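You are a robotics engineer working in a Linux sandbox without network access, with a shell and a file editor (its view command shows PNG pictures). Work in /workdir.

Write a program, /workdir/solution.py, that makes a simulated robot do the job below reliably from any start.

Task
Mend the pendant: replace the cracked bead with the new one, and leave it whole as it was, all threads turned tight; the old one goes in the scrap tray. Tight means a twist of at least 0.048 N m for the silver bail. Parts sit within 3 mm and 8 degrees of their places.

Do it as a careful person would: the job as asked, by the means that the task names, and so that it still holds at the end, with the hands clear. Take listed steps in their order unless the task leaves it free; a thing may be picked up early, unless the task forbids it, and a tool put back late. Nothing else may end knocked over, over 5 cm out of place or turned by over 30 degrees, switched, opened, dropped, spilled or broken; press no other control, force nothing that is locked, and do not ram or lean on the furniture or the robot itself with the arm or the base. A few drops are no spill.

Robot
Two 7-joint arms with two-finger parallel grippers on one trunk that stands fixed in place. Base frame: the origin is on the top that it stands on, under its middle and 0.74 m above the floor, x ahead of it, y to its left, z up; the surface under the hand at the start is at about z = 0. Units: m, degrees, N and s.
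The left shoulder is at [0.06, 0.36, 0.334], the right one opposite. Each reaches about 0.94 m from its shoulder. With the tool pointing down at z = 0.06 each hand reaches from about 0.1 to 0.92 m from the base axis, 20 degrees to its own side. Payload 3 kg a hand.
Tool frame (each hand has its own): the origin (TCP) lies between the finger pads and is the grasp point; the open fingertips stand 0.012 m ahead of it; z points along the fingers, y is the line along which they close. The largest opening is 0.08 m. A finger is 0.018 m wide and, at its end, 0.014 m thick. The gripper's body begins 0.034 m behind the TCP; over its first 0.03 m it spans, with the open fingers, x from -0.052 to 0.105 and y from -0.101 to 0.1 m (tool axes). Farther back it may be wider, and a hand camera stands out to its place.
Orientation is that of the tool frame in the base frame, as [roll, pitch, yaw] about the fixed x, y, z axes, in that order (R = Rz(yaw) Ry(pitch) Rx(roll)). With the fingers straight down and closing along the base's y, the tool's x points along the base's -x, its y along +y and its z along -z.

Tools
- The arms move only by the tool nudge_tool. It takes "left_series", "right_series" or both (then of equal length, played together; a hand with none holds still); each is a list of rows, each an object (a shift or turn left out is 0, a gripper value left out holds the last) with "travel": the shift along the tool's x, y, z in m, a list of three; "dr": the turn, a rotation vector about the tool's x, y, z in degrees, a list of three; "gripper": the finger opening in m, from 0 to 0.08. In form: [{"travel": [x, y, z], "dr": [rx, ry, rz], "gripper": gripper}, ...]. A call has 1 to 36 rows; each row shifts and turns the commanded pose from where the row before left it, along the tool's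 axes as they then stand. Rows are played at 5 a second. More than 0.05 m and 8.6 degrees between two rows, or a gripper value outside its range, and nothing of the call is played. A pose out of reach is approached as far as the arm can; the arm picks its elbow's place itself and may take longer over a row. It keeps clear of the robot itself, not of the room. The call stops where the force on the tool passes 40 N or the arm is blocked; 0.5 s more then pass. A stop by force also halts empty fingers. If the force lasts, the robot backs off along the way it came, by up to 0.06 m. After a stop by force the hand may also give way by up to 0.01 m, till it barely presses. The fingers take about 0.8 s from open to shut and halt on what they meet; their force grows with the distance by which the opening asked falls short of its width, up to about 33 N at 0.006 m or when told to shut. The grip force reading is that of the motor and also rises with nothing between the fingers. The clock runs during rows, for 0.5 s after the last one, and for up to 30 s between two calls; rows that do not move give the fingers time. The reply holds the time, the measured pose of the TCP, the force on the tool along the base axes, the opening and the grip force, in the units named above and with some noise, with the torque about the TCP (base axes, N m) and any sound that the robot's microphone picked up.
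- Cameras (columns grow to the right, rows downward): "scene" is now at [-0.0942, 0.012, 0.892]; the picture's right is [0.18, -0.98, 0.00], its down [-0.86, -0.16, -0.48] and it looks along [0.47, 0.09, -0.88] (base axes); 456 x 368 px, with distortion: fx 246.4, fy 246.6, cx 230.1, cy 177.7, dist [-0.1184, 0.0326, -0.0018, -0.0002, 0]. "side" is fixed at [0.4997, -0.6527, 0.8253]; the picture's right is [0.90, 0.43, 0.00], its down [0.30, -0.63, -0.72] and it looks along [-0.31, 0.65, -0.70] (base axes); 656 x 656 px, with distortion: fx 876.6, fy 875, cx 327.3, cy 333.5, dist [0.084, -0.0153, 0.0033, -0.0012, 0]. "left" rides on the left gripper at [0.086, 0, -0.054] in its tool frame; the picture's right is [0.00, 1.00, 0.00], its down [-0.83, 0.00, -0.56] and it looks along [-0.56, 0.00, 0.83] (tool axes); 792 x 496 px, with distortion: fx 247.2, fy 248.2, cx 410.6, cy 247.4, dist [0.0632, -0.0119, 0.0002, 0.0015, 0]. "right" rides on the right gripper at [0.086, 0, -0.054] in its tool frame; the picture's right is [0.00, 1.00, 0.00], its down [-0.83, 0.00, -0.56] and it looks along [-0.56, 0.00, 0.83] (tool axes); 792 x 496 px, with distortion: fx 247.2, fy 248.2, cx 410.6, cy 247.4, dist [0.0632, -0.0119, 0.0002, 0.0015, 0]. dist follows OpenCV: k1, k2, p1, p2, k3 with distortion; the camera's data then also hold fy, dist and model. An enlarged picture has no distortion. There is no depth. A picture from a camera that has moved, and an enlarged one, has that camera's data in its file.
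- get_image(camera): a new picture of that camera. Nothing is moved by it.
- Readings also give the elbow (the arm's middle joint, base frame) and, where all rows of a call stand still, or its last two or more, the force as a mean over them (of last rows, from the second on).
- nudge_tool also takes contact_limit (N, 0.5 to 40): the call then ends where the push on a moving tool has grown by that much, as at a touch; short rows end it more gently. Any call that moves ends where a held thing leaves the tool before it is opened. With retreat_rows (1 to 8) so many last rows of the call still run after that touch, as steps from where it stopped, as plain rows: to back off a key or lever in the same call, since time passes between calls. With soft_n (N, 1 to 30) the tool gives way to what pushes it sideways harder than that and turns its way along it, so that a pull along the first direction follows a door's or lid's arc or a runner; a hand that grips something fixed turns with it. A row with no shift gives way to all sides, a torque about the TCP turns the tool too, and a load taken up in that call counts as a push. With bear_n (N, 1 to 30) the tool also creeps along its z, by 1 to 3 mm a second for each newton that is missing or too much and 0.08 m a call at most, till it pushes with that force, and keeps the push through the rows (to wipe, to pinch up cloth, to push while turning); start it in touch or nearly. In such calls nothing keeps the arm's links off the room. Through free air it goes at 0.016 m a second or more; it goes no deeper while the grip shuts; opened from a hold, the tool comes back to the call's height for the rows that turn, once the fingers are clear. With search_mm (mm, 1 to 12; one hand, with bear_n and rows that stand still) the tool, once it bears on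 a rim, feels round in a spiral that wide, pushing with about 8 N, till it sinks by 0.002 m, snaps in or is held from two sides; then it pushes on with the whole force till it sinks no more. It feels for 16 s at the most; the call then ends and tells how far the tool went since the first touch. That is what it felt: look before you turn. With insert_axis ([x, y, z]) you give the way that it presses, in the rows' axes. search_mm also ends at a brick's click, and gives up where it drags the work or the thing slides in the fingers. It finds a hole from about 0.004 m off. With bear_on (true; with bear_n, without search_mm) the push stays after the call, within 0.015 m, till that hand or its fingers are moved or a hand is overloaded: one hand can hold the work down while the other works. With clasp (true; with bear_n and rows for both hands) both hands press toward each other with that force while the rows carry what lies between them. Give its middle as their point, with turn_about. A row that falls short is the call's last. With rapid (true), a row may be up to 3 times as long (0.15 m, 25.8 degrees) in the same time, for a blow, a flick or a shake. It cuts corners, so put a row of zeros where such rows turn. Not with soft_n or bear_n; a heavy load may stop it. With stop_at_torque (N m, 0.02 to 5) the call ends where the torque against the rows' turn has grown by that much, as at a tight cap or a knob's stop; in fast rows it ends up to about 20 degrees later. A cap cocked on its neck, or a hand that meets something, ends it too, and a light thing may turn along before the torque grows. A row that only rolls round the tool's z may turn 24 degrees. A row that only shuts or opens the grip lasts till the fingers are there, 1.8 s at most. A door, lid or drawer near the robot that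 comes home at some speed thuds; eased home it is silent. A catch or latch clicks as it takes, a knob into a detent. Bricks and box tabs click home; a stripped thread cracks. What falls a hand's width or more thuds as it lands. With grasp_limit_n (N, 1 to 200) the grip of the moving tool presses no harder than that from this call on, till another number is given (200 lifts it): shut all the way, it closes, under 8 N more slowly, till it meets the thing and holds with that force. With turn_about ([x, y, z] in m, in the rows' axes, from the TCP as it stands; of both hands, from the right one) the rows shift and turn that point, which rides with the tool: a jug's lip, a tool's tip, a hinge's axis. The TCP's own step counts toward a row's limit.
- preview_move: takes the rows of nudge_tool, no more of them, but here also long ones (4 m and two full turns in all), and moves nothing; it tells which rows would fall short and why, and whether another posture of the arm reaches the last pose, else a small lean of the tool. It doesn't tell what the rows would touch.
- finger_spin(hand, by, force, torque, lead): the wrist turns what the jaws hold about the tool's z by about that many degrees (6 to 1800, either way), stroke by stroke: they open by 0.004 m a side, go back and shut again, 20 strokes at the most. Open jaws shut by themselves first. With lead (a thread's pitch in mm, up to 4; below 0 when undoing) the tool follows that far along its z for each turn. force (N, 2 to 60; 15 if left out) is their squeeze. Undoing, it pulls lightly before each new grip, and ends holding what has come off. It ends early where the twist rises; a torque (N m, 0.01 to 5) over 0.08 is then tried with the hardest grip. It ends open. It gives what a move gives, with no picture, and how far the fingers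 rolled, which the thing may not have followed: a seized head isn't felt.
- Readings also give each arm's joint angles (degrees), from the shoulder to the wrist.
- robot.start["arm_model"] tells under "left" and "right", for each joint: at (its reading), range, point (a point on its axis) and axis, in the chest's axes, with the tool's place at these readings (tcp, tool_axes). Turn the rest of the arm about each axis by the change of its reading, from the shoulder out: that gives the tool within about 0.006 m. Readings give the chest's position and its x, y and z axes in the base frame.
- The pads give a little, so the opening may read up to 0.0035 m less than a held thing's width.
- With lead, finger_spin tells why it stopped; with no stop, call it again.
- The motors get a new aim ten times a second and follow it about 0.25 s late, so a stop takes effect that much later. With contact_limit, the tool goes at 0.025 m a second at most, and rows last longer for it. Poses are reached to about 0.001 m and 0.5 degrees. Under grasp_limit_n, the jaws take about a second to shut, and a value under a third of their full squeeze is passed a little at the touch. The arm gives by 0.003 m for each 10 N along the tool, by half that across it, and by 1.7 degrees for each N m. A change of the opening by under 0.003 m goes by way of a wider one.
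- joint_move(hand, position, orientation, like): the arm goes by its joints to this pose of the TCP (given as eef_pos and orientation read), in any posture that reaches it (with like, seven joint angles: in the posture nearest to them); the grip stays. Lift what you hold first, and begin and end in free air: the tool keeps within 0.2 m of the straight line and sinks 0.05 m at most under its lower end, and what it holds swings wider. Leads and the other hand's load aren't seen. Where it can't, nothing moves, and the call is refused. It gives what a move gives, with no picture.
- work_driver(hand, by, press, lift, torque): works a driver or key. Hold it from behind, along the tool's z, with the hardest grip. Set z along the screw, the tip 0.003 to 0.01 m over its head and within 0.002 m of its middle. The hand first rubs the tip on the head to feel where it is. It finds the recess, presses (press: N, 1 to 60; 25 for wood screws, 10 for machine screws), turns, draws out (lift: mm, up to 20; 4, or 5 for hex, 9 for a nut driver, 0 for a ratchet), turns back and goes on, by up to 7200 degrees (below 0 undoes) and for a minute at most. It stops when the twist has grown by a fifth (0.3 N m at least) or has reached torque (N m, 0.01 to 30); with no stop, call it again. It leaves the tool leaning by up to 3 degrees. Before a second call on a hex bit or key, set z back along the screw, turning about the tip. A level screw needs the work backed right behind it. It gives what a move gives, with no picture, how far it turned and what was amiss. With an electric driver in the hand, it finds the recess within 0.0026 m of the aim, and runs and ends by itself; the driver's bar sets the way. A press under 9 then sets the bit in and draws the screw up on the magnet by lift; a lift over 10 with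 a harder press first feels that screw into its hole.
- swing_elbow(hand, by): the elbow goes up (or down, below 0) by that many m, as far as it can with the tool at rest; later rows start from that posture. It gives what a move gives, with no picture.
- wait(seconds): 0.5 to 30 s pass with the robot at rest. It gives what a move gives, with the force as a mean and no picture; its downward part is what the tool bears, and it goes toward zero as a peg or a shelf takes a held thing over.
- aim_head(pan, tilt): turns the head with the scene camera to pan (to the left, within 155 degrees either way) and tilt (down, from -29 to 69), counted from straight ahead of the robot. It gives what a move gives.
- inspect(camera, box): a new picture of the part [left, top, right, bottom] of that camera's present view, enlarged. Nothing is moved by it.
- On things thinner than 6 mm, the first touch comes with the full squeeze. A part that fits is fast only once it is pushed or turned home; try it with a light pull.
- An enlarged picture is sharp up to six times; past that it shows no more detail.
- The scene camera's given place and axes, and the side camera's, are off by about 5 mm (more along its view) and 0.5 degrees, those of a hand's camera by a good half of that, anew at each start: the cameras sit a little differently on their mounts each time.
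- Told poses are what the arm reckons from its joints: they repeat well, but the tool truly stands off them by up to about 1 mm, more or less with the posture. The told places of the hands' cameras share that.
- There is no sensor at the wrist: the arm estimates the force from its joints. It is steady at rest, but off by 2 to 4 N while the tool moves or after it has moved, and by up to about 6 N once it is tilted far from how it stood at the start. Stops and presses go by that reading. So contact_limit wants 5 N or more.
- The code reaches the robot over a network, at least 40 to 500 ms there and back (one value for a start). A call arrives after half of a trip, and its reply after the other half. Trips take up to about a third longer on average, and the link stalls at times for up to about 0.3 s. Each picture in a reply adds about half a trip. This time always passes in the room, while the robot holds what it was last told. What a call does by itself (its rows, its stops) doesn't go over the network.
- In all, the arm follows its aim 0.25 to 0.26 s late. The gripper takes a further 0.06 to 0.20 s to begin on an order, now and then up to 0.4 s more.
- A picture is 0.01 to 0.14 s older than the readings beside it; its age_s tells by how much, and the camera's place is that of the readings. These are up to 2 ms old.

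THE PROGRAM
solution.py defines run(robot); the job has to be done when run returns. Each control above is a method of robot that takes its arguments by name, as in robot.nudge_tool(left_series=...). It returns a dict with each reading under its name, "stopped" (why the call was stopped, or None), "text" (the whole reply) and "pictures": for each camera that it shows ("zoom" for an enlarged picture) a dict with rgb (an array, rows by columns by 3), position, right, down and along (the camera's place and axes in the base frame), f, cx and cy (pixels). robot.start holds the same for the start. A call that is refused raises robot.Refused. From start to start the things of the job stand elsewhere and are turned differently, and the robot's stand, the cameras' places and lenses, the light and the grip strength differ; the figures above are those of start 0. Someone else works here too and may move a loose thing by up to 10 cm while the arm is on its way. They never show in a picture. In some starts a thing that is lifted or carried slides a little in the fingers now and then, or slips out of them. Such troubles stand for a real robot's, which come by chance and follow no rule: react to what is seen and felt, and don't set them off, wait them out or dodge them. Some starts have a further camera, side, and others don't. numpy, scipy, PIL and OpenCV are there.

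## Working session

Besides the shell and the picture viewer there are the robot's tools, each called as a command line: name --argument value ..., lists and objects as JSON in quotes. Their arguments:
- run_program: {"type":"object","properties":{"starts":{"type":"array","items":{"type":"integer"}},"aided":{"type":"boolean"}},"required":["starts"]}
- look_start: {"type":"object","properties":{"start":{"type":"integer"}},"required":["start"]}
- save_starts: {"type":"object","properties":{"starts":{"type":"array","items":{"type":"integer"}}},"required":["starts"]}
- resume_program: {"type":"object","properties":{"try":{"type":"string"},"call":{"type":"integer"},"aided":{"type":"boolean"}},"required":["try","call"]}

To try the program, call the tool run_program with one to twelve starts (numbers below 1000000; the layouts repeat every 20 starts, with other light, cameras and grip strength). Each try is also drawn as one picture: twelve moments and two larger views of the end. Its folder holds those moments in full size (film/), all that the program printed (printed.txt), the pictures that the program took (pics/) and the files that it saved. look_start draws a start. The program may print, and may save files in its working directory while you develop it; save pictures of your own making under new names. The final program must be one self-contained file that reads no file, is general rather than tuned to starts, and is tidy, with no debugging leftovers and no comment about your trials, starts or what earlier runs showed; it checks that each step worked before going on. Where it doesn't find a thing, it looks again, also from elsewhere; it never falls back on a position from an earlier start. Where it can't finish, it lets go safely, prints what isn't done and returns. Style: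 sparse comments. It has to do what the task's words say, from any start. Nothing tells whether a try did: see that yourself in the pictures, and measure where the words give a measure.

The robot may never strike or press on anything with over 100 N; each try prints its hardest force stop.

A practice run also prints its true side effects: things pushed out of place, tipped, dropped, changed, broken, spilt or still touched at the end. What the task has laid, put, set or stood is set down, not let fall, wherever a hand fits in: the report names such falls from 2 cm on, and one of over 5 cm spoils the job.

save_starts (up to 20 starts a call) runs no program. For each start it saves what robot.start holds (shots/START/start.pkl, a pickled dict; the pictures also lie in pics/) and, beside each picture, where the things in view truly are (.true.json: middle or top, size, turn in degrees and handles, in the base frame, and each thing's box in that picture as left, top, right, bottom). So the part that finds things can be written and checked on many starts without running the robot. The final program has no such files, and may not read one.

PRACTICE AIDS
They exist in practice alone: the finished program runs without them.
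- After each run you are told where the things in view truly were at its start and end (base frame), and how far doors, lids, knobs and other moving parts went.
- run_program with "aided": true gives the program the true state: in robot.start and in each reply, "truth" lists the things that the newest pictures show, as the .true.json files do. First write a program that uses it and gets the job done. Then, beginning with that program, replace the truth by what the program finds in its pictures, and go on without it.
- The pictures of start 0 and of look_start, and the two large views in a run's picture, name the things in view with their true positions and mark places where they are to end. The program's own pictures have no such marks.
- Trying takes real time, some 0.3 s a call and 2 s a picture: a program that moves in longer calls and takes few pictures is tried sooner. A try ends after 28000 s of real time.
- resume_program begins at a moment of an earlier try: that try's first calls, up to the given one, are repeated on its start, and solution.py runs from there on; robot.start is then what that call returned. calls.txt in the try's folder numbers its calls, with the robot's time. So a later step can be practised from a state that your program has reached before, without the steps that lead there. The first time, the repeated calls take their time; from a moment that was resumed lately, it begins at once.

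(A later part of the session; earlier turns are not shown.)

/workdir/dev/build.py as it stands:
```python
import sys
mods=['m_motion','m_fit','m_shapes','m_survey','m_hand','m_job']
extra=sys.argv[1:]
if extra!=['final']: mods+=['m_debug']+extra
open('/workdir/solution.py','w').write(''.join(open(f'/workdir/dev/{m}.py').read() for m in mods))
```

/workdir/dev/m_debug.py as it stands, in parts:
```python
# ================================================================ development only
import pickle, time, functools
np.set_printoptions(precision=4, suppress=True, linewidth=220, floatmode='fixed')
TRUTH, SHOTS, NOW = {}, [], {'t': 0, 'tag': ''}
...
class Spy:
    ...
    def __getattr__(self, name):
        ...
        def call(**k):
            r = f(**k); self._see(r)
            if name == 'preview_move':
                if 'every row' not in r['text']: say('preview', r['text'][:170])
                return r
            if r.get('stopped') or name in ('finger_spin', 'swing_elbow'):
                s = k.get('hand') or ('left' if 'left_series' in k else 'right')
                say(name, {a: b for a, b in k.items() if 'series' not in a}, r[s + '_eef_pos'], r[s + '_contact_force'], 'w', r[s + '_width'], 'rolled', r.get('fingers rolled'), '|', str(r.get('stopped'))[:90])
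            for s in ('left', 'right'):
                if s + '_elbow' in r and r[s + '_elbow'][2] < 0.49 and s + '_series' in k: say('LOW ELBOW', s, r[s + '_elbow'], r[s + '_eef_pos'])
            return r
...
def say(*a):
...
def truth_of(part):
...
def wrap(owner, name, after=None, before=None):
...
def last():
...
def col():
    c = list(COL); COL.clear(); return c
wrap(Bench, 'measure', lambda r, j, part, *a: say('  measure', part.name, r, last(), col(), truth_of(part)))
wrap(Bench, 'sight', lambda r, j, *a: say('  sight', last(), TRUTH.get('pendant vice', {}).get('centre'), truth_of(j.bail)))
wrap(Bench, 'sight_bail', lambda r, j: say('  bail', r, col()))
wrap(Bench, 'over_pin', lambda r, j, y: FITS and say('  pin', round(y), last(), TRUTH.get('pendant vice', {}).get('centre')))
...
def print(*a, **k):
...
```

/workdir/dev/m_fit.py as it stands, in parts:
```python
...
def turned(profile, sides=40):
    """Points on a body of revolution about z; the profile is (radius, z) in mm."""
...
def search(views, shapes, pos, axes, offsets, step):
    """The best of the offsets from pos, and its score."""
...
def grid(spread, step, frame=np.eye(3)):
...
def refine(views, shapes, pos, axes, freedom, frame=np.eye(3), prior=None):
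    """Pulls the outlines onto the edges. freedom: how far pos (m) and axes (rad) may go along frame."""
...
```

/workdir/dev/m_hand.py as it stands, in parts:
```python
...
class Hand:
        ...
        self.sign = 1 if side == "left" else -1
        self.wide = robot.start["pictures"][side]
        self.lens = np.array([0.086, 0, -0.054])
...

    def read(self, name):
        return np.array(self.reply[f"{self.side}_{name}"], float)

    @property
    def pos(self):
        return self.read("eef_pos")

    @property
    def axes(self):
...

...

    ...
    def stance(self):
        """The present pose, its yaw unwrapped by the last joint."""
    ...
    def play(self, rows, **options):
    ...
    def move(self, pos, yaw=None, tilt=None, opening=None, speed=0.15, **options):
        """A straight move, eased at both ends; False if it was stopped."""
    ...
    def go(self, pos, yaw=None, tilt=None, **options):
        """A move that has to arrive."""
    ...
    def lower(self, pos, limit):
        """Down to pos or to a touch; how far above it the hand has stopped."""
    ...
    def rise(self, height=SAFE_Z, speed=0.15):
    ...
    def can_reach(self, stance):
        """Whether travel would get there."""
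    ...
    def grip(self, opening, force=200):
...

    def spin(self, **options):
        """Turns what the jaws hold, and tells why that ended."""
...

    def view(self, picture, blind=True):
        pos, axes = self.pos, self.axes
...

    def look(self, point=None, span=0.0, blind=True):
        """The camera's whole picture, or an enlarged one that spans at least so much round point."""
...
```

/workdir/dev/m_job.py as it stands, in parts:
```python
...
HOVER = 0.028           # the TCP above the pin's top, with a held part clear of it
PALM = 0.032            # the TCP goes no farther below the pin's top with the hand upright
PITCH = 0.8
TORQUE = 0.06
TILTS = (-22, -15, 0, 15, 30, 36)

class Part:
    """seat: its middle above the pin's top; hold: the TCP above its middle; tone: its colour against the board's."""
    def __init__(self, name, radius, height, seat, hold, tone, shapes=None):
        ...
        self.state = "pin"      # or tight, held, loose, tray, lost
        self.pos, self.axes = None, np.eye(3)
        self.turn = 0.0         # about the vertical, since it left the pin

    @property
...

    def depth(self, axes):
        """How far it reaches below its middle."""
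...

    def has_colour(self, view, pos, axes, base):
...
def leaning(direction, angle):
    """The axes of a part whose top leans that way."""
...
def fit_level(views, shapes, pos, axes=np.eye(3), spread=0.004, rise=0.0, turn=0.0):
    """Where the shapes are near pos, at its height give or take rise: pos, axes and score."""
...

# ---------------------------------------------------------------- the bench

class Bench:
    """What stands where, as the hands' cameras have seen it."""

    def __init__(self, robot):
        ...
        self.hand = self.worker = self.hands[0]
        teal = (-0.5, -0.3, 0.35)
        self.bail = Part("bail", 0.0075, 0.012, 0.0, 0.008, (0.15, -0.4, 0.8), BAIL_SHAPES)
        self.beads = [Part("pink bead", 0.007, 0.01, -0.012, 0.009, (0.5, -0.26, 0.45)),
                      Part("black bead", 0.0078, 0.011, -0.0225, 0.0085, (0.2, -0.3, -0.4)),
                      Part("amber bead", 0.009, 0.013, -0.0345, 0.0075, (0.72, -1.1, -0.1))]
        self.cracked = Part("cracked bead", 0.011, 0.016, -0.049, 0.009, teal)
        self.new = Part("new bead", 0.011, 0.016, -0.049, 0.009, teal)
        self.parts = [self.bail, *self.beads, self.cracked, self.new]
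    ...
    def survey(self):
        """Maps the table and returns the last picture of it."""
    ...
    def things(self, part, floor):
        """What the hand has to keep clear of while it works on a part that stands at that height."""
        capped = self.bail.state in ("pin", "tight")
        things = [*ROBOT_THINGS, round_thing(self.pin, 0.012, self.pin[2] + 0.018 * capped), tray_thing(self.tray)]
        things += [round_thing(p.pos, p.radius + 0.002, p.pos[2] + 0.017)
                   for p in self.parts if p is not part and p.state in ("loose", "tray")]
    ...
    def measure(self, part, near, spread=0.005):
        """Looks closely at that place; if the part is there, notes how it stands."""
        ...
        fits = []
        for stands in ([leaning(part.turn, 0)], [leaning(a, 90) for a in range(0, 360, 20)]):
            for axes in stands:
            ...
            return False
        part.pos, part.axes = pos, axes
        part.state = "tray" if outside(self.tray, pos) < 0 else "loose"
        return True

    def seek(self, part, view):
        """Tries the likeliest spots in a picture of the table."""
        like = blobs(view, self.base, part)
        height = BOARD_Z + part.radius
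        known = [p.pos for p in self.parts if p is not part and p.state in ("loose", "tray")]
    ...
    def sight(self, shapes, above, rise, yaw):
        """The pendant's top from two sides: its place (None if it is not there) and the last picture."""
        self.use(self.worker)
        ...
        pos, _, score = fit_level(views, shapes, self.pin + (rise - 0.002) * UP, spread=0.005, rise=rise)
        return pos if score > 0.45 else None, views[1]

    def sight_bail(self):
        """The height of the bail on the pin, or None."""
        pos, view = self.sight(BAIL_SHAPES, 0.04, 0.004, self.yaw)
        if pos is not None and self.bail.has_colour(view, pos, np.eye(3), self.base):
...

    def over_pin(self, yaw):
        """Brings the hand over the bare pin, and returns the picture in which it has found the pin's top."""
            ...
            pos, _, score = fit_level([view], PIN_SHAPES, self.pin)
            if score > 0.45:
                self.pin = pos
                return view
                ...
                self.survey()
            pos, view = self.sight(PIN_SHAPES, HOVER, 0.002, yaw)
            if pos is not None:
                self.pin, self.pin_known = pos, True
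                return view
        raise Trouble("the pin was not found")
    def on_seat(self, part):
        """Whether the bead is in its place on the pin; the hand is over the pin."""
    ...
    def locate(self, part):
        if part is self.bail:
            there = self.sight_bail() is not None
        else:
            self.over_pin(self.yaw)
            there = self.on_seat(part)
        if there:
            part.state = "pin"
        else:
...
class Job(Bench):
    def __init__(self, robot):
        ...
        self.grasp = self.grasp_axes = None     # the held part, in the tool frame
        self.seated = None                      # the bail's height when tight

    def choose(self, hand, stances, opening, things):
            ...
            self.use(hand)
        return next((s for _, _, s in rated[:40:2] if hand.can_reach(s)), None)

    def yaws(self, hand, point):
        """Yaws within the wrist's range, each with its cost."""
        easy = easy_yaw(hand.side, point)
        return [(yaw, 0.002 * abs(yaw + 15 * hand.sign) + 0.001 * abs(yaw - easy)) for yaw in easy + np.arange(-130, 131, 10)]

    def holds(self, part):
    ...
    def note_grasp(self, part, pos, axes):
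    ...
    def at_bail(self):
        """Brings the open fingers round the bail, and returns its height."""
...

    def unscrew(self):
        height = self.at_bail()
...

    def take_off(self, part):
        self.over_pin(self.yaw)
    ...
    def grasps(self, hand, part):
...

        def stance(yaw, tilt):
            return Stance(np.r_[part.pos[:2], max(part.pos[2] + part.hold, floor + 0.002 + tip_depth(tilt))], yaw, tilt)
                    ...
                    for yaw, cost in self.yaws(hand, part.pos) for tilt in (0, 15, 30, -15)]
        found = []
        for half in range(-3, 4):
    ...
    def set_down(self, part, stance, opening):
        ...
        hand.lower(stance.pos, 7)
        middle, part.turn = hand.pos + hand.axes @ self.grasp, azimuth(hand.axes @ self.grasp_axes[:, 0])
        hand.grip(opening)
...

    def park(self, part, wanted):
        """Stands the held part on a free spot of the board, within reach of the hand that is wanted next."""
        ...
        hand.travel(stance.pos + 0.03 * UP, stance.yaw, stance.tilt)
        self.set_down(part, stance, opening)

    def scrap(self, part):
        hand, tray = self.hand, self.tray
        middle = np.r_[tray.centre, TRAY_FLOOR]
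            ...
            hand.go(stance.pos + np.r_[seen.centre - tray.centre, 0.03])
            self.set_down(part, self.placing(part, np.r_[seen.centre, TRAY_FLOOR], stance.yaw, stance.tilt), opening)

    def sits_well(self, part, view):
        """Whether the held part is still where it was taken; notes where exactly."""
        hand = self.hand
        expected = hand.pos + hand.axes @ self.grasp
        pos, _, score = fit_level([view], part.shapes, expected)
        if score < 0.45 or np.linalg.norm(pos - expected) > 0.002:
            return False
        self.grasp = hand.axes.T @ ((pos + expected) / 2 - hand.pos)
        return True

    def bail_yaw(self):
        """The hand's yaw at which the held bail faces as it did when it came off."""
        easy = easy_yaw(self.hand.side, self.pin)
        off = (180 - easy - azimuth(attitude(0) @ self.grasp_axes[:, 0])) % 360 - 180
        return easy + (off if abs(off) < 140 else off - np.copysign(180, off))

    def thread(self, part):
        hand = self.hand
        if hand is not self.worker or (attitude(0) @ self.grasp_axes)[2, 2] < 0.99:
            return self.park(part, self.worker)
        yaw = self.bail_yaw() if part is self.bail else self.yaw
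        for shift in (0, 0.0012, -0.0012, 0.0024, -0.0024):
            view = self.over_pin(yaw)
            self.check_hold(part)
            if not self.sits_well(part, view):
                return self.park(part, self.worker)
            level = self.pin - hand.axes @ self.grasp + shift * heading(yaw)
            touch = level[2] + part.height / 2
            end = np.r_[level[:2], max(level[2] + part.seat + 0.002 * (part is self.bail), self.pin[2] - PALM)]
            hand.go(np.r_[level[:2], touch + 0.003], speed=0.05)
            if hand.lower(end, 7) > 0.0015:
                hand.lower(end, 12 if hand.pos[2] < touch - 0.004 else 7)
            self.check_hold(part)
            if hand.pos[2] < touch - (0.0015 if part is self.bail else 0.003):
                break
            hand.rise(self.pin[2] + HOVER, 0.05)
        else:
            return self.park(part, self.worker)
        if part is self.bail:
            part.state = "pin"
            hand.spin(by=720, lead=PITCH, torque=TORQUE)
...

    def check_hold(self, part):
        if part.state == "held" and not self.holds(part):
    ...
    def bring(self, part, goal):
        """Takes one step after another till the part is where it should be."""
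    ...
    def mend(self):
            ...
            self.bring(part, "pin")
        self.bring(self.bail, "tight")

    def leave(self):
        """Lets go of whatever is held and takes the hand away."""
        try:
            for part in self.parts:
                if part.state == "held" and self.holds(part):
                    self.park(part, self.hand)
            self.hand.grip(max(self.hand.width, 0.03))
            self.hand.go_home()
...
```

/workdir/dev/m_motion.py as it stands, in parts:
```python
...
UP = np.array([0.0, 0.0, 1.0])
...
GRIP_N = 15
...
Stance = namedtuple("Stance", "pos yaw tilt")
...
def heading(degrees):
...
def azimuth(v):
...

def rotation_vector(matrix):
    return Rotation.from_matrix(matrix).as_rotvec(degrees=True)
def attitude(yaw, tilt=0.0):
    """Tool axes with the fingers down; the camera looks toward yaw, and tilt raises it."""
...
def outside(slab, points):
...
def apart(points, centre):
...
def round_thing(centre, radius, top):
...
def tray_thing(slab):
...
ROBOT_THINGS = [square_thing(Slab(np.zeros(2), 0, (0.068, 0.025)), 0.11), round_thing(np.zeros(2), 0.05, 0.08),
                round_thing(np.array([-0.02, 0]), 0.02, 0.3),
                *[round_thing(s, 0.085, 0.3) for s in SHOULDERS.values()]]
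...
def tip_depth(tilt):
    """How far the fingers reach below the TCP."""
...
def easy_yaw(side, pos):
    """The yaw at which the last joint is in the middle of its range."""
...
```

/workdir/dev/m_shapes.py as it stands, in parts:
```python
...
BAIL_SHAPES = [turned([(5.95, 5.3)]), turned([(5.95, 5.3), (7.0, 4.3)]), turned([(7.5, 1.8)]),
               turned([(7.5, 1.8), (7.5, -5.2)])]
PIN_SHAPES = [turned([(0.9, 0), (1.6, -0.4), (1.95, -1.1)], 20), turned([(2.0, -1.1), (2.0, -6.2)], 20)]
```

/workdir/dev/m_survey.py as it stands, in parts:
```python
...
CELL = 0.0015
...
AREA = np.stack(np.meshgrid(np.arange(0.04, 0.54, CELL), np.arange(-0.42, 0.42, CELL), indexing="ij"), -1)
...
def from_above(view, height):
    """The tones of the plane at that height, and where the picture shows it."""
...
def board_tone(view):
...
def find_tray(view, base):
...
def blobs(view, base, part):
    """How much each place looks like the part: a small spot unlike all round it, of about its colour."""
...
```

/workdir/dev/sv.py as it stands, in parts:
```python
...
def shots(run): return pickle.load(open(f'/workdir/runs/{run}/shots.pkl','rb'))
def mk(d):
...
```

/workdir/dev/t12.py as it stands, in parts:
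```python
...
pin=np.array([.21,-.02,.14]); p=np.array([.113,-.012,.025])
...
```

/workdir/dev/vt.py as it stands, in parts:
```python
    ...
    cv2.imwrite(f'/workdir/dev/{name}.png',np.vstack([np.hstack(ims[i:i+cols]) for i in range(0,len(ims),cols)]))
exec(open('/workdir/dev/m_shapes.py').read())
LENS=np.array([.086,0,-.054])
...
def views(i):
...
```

```bash
cd /workdir/dev; cp m_job.py old_job_020.py; python - <<'E'
import re
def sub(path,*pairs):
    s=open(path).read()
    for a,b in pairs:
        assert s.count(a)==1,(path,a,s.count(a))
        s=s.replace(a,b)
    open(path,'w').write(s)
def between(path,a,b):
    s=open(path).read(); i=s.index(a); return s[i:s.index(b,i)]

sub('m_motion.py',('''def rotation_vector(''','''def wrapped(degrees, period=360):
    return (degrees + period / 2) % period - period / 2


def rotation_vector('''))
s=open('m_shapes.py').read()
s+='''RING_SHAPES = [turned([(4.5 + 1.1 * np.cos(a), 1.1 * np.sin(a)) for a in np.linspace(-1.5, 1.5, 9)], 24)[:, [0, 2, 1]]
               + 0.0098 * UP]
'''
open('m_shapes.py','w').write(s)
sub('m_hand.py',(between('m_hand.py','    def spin(self','    def view(self'),''))
J='m_job.py'
sub(J,
('''        self.turn = 0.0         # about the vertical, since it left the pin
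''',''),
('''    def depth(self, axes):''','''    @property
    def facing(self):
        return azimuth(self.axes[:, 0])

    def depth(self, axes):'''),
('''

# ---------------------------------------------------------------- the bench
''','''

def fit_ring(views, pos, rough):
    """The axes of the upright bail at pos: x along its ring, the way that is nearer to the rough direction."""
    offsets = grid([0.0003] * 3, 0.0003)
    axes = max((leaning(rough + turn, 0) for turn in range(-90, 90, 6)),
               key=lambda a: search(views, RING_SHAPES, pos, a, offsets, 0.0003)[1])
    return refine(views, RING_SHAPES, pos, axes, [0.0003] * 3 + [0, 0, 0.2])[1]


# ---------------------------------------------------------------- the bench
'''),
('''        teal = (-0.5, -0.3, 0.35)
''',''),
('(0.15, -0.4, 0.8), BAIL','(0.17, -0.34, 0.5), BAIL'),
('(0.72, -1.1, -0.1))]','(0.68, -1.0, 0.0))]'),
('"cracked bead", 0.011, 0.016, -0.049, 0.009, teal','"cracked bead", 0.011, 0.016, -0.049, 0.009, (-0.3, -0.33, 0.2)'),
('"new bead", 0.011, 0.016, -0.049, 0.009, teal','"new bead", 0.011, 0.016, -0.049, 0.009, (-0.75, -0.3, 0.1)'),
(between(J,'        capped = self.bail','        things += [round_thing(p.pos'),
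'''        stack = max([p.seat + 0.017 for p in self.parts if p.state in ("pin", "tight")], default=-0.055)
        things = [*ROBOT_THINGS, tray_thing(self.tray), round_thing(self.pin, 0.006, self.pin[2]),
                  round_thing(self.pin, 0.012, self.pin[2] + stack)]
'''),
('for stands in ([leaning(part.turn, 0)], [','for stands in ([np.eye(3)], ['),
('''        part.pos, part.axes = pos, axes
        part.state = "tray" if outside(self.tray, pos) < 0 else "loose"
        return True
''','''        if part is self.bail and axes[2, 2] > 0.9:
            axes = fit_ring([view], pos, part.facing)
        part.pos, part.axes, part.state = pos, axes, "loose"
        return True

    def scrapped(self, view):
        """Whether the picture shows the cracked bead between the tray's walls."""
        tone, shown = from_above(view, 0.02)
        teal = shown & (outside(self.tray, AREA) < -0.006) & (tone - self.base < [0.08, -0.12, 2]).all(-1)
        there = teal.sum() * CELL ** 2 > 1e-4
        if there:
            self.cracked.pos, self.cracked.state = np.r_[AREA[teal].mean(0), 0.02], "tray"
        return there
'''),
('''        like = blobs(view, self.base, part)
''','''        if part is self.cracked and self.scrapped(view):
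            return True
        like = blobs(view, self.base, part)
        if part is self.new:
            like[outside(self.tray, AREA) < 0.005] = 0
'''),
('''its place (None if it is not there) and the last picture."""''','''its place (None if it is not there) and the pictures."""'''),
('return pos if score > 0.45 else None, views[1]','return pos if score > 0.45 else None, views'),
(between(J,'        pos, view = self.sight(BAIL','    def over_pin'),
'''        pos, views = self.sight(BAIL_SHAPES, 0.04, 0.004, self.yaw)
        if pos is not None and self.bail.has_colour(views[1], pos, np.eye(3), self.base):
            self.pin[:2], self.bail.axes = pos[:2], fit_ring(views, pos, self.bail.facing)
            return pos[2]

'''),
('''            if score > 0.45:
                self.pin = pos''','''            if score > 0.45 and apart(pos, self.pin) < 0.0012:
                self.pin = pos'''),
('''            pos, view = self.sight(PIN_SHAPES, HOVER, 0.002, yaw)
            if pos is not None:
                self.pin, self.pin_known = pos, True
                return view''','''            pos, views = self.sight(PIN_SHAPES, HOVER, 0.002, yaw)
            if pos is not None:
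                self.pin, self.pin_known = pos, True
                return views[1]'''),
(between(J,'        if part is self.bail:\n            there','        if there:\n            part.state'),
'''        if part is self.bail:
            there = self.sight_bail() is not None
        else:
            there = self.bail.state != "tight" and self.over_pin(self.yaw) and self.on_seat(part)
'''),
('''        self.seated = None                      # the bail's height when tight
''','''        self.seated = self.facing = None        # the bail's height and its ring's direction as first found
'''),
('''        return next((s for _, _, s in rated[:40:2] if hand.can_reach(s)), None)''',
'''        trials = [rated[i ** 2][2] for i in range(25) if i ** 2 < len(rated)]
        return next(filter(hand.can_reach, trials), None)'''),
('''        return [(yaw, 0.002 * abs(yaw + 15 * hand.sign) + 0.001 * abs(yaw - easy)) for yaw in easy + np.arange(-130, 131, 10)]''',
'''        return [(yaw, 0.002 * abs(yaw + 15 * hand.sign) + 0.001 * abs(yaw - easy))
                for yaw in easy + np.arange(-135, 136, 7.5)]'''),
(between(J,'    def unscrew(self)','    def take_off'),
'''    def spin_bail(self, **options):
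        """Turns the bail; True if its twist has risen."""
        hand = self.hand
        hand.reply = hand.robot.finger_spin(hand=hand.side, force=GRIP_N, **options)
        self.bail.axes = leaning(self.bail.facing - hand.reply.get("fingers rolled", 0), 0)
        return "rose" in hand.reply["text"]

    def unscrew(self):
        height = self.at_bail()
        hand, bail = self.hand, self.bail
        if self.seated is None:
            self.seated, self.pin[2], self.facing = height, height, bail.facing
        bail.state = "pin"
        self.spin_bail(by=-1800, lead=-PITCH)
        if self.holds(bail):
            self.note_grasp(bail, hand.pos - (bail.hold + 0.001) * UP, bail.axes)
            hand.rise(self.pin[2] + HOVER, 0.05)

    def tighten(self):
        """Screws the bail down; it is tight once a further try no longer turns it."""
        self.at_bail()
        hand, before = self.hand, self.bail.facing
        if not self.spin_bail(by=1800, lead=PITCH, torque=TORQUE):
            return
        # The twist can rise short of the seat, so a slow turn follows till the pads slip.
        hand.go(hand.pos, self.yaw + 24)
        hand.grip(0, GRIP_N)
        hand.play([{"dr": [0, 0, 4]}] * 12)
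        hand.grip(0.024)
        height = self.sight_bail()
        if height is not None and abs(height - self.seated) < 0.0013 and abs(wrapped(self.bail.facing - before)) < 4:
            self.bail.state = "tight"

'''),
(between(J,'        def stance(yaw, tilt):','        found = []'),
'''        def stance(yaw, tilt, shift=0.0):
            height = max(part.pos[2] + part.hold, floor + 0.002 + tip_depth(tilt))
            return Stance(np.r_[part.pos[:2], height] + shift * heading(yaw), yaw, tilt)

        def detour(yaw):
            return abs(wrapped(yaw + self.facing - part.facing - self.yaw)) / 150 if part is self.bail else 0

        if part.upright:
            return [(stance(yaw, tilt, shift), cost + detour(yaw) + 50 * abs(shift) + (0.5 + abs(tilt) / 100) * (tilt != 0))
                    for yaw, cost in self.yaws(hand, part.pos) for tilt in TILTS for shift in (0, -0.004, 0.004)]
'''),
('TILTS = (-22, -15, 0, 15, 30, 36)','TILTS = (-22, -15, 0, 10, 20, 30, 36)'),
(between(J,'        middle, part.turn = ','    def park'),
'''        part.pos, part.axes = hand.pos + hand.axes @ self.grasp, hand.axes @ self.grasp_axes
        hand.grip(opening)
        part.state = "lost"
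        hand.rise(hand.pos[2] + 0.03, 0.08)

'''),
('''        self.set_down(part, stance, opening)

    def scrap''','''        self.set_down(part, stance, opening)
        self.measure(part, part.pos, 0.008)

    def scrap'''),
('''stance.yaw, stance.tilt), opening)
''','''stance.yaw, stance.tilt), opening)
            hand.rise(stance.pos[2] + 0.11)
            self.scrapped(hand.look())
'''),
(between(J,'    def sits_well','    def check_hold'),
'''    def sits_well(self, part, view):
        """Whether the held part has not slid in the fingers; each doubt widens the tolerance."""
        expected = self.hand.pos + self.hand.axes @ self.grasp
        pos, _, score = fit_level([view], part.shapes, expected)
        if score > 0.45 and np.linalg.norm(pos - expected) < part.slack:
            self.grasp = self.hand.axes.T @ ((pos + expected) / 2 - self.hand.pos)
            return True
        part.slack += 0.0004
        return False

    def bail_yaw(self):
        """The hand's yaw at which the held bail faces as at first: whole turns of its thread bring it back to that."""
        easy = easy_yaw(self.hand.side, self.pin)
        turn = wrapped(self.facing - azimuth(attitude(easy) @ self.grasp_axes[:, 0]))
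        return easy + (turn if abs(turn) < 130 else wrapped(turn, 180))

    def slip_on(self, part, shift):
        """Lowers the held part over the pin; True if the pin has entered it."""
        hand = self.hand
        level = self.pin - hand.axes @ self.grasp + shift
        touch = level[2] + part.height / 2
        end = np.r_[level[:2], max(level[2] + part.seat + 0.0015 * (part is self.bail), self.pin[2] - PALM)]
        hand.go(np.r_[level[:2], touch + 0.003], speed=0.05)
        for attempt in range(5):
            deep = hand.pos[2] < touch - 0.004
            if (attempt > 1 and not deep) or hand.lower(end, 15 if deep else 7) < 0.0015:
                break
        self.check_hold(part)
        entered = hand.pos[2] < touch - (0.0015 if part is self.bail else 0.003)
        if entered and part is self.bail:
            hand.move(end, speed=0.02)
        return entered

    def thread(self, part):
        hand = self.hand
        if hand is not self.worker or (attitude(0) @ self.grasp_axes)[2, 2] < 0.998:
            return self.park(part, self.worker)
        yaw = self.bail_yaw() if part is self.bail else self.yaw
        for shift in (0, 0.0012, -0.0012, 0.0024, -0.0024):
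            view = self.over_pin(yaw)
            self.check_hold(part)
            if not self.sits_well(part, view):
                return self.park(part, self.worker)
            if self.slip_on(part, shift * heading(yaw)):
                break
            hand.rise(self.pin[2] + HOVER, 0.05)
        else:
            return self.park(part, self.worker)
        if part is self.bail:
            part.state, part.axes = "pin", hand.axes @ self.grasp_axes
            self.spin_bail(by=720, lead=PITCH, torque=TORQUE)
            return
        hand.grip(2 * part.radius + 0.013)
        part.state = "lost"
        hand.rise(self.pin[2] + HOVER, 0.06)
        if self.on_seat(part):
            part.state = "pin"

'''),
('''        self.pos, self.axes = None, np.eye(3)
''','''        self.pos, self.axes = None, np.eye(3)
        self.slack = 0.0012     # how far it may seem to have slid in the fingers
'''),
('''        self.bring(self.bail, "tight")
''','''        self.bring(self.bail, "tight")
        for _ in range(2):
            if abs(wrapped(self.bail.facing - self.facing, 180)) > 6:
                self.bring(self.bail, "loose")
                self.bring(self.bail, "tight")
        if not self.scrapped(self.survey()):
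            self.cracked.state = "lost"
            self.bring(self.cracked, "tray")
'''),
)
D='m_debug.py'
sub(D,("wrap(Bench, 'sight_bail', lambda r, j: say('  bail', r, col()))","wrap(Bench, 'sight_bail', lambda r, j: say('  bail', r, col(), 'ring', round(j.bail.facing, 1), 'vice yaw', TRUTH.get('pendant vice', {}).get('yaw')))\nwrap(Bench, 'scrapped', lambda r, j, v: say('  scrapped', r, j.cracked.pos, truth_of(j.cracked)))"),
("last(), col(), truth_of(part)))\nwrap(Bench, 'sight',","last(), col(), truth_of(part), 'ring', round(part.facing, 1)))\nwrap(Bench, 'sight',"),
("            if r.get('stopped') or name","            snd = re.findall(r'(?:sound|heard)[^;]*', r['text'], re.I)\n            if snd: say('SOUND', snd)\n            if r.get('stopped') or name"),
("import pickle, time, functools","import pickle, time, re"))
E
python build.py && python -c "
import sys; sys.path.insert(0,'/workdir'); import solution" ; cat > t15.py <<'E'
from sv import *
class B(Bench):
    def __init__(s): s.cracked=Part('c',.011,.016,0,0,(0,0,0))
import glob,re
for f in sorted(glob.glob('/workdir/runs/020_*')):
    D=shots(f.split('/')[-1]); b=B(); out=[]
    for d in D:
        if d['point'] is not None: continue
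        v=mk(d)
        if not hasattr(b,'base'): b.base=board_tone(v)
        b.tray=find_tray(v,b.base)
        if not b.tray: out.append((d['t'],'no tray')); continue
        tone, shown = from_above(v, 0.02)
        teal = shown & (outside(b.tray, AREA) < -0.006) & (tone - b.base < [0.08, -0.12, 2]).all(-1)
        out.append((d['t'],round(teal.sum()*2.25),'in' if d['truth']['cracked bead']['centre'][2]<.03 else ''))
    print(f[-8:],out)
E
python t15.py
```

```text
0_start1 [(10.2, 0, ''), (286.4, 0, '')]
_start10 [(9.9, 0, ''), (295.4, 0, ''), (353.6, 333, 'in')]
_start11 [(8.9, 0, ''), (286.7, 0, '')]
_start13 [(11.3, 0, ''), (288.0, 0, ''), (431.7, 371, 'in')]
_start15 [(8.6, 0, ''), (281.1, 0, ''), (334.4, 335, 'in')]
_start16 [(10.3, 0, ''), (285.8, 0, ''), (314.0, 331, 'in'), (335.2, 335, 'in')]
0_start3 [(9.1, 0, ''), (293.8, 0, '')]
0_start4 [(9.1, 0, ''), (277.7, 0, '')]
0_start6 [(9.8, 0, ''), (269.6, 0, '')]
0_start7 [(10.0, 0, ''), (268.3, 0, ''), (285.6, 338, 'in')]
0_start8 [(10.5, 0, ''), (287.8, 0, '')]
0_start9 [(11.7, 0, ''), (294.9, 0, '')]
```

```bash
cd /workdir/dev; cp ../solution.py sol_021.py
```

```text
(no output)
```

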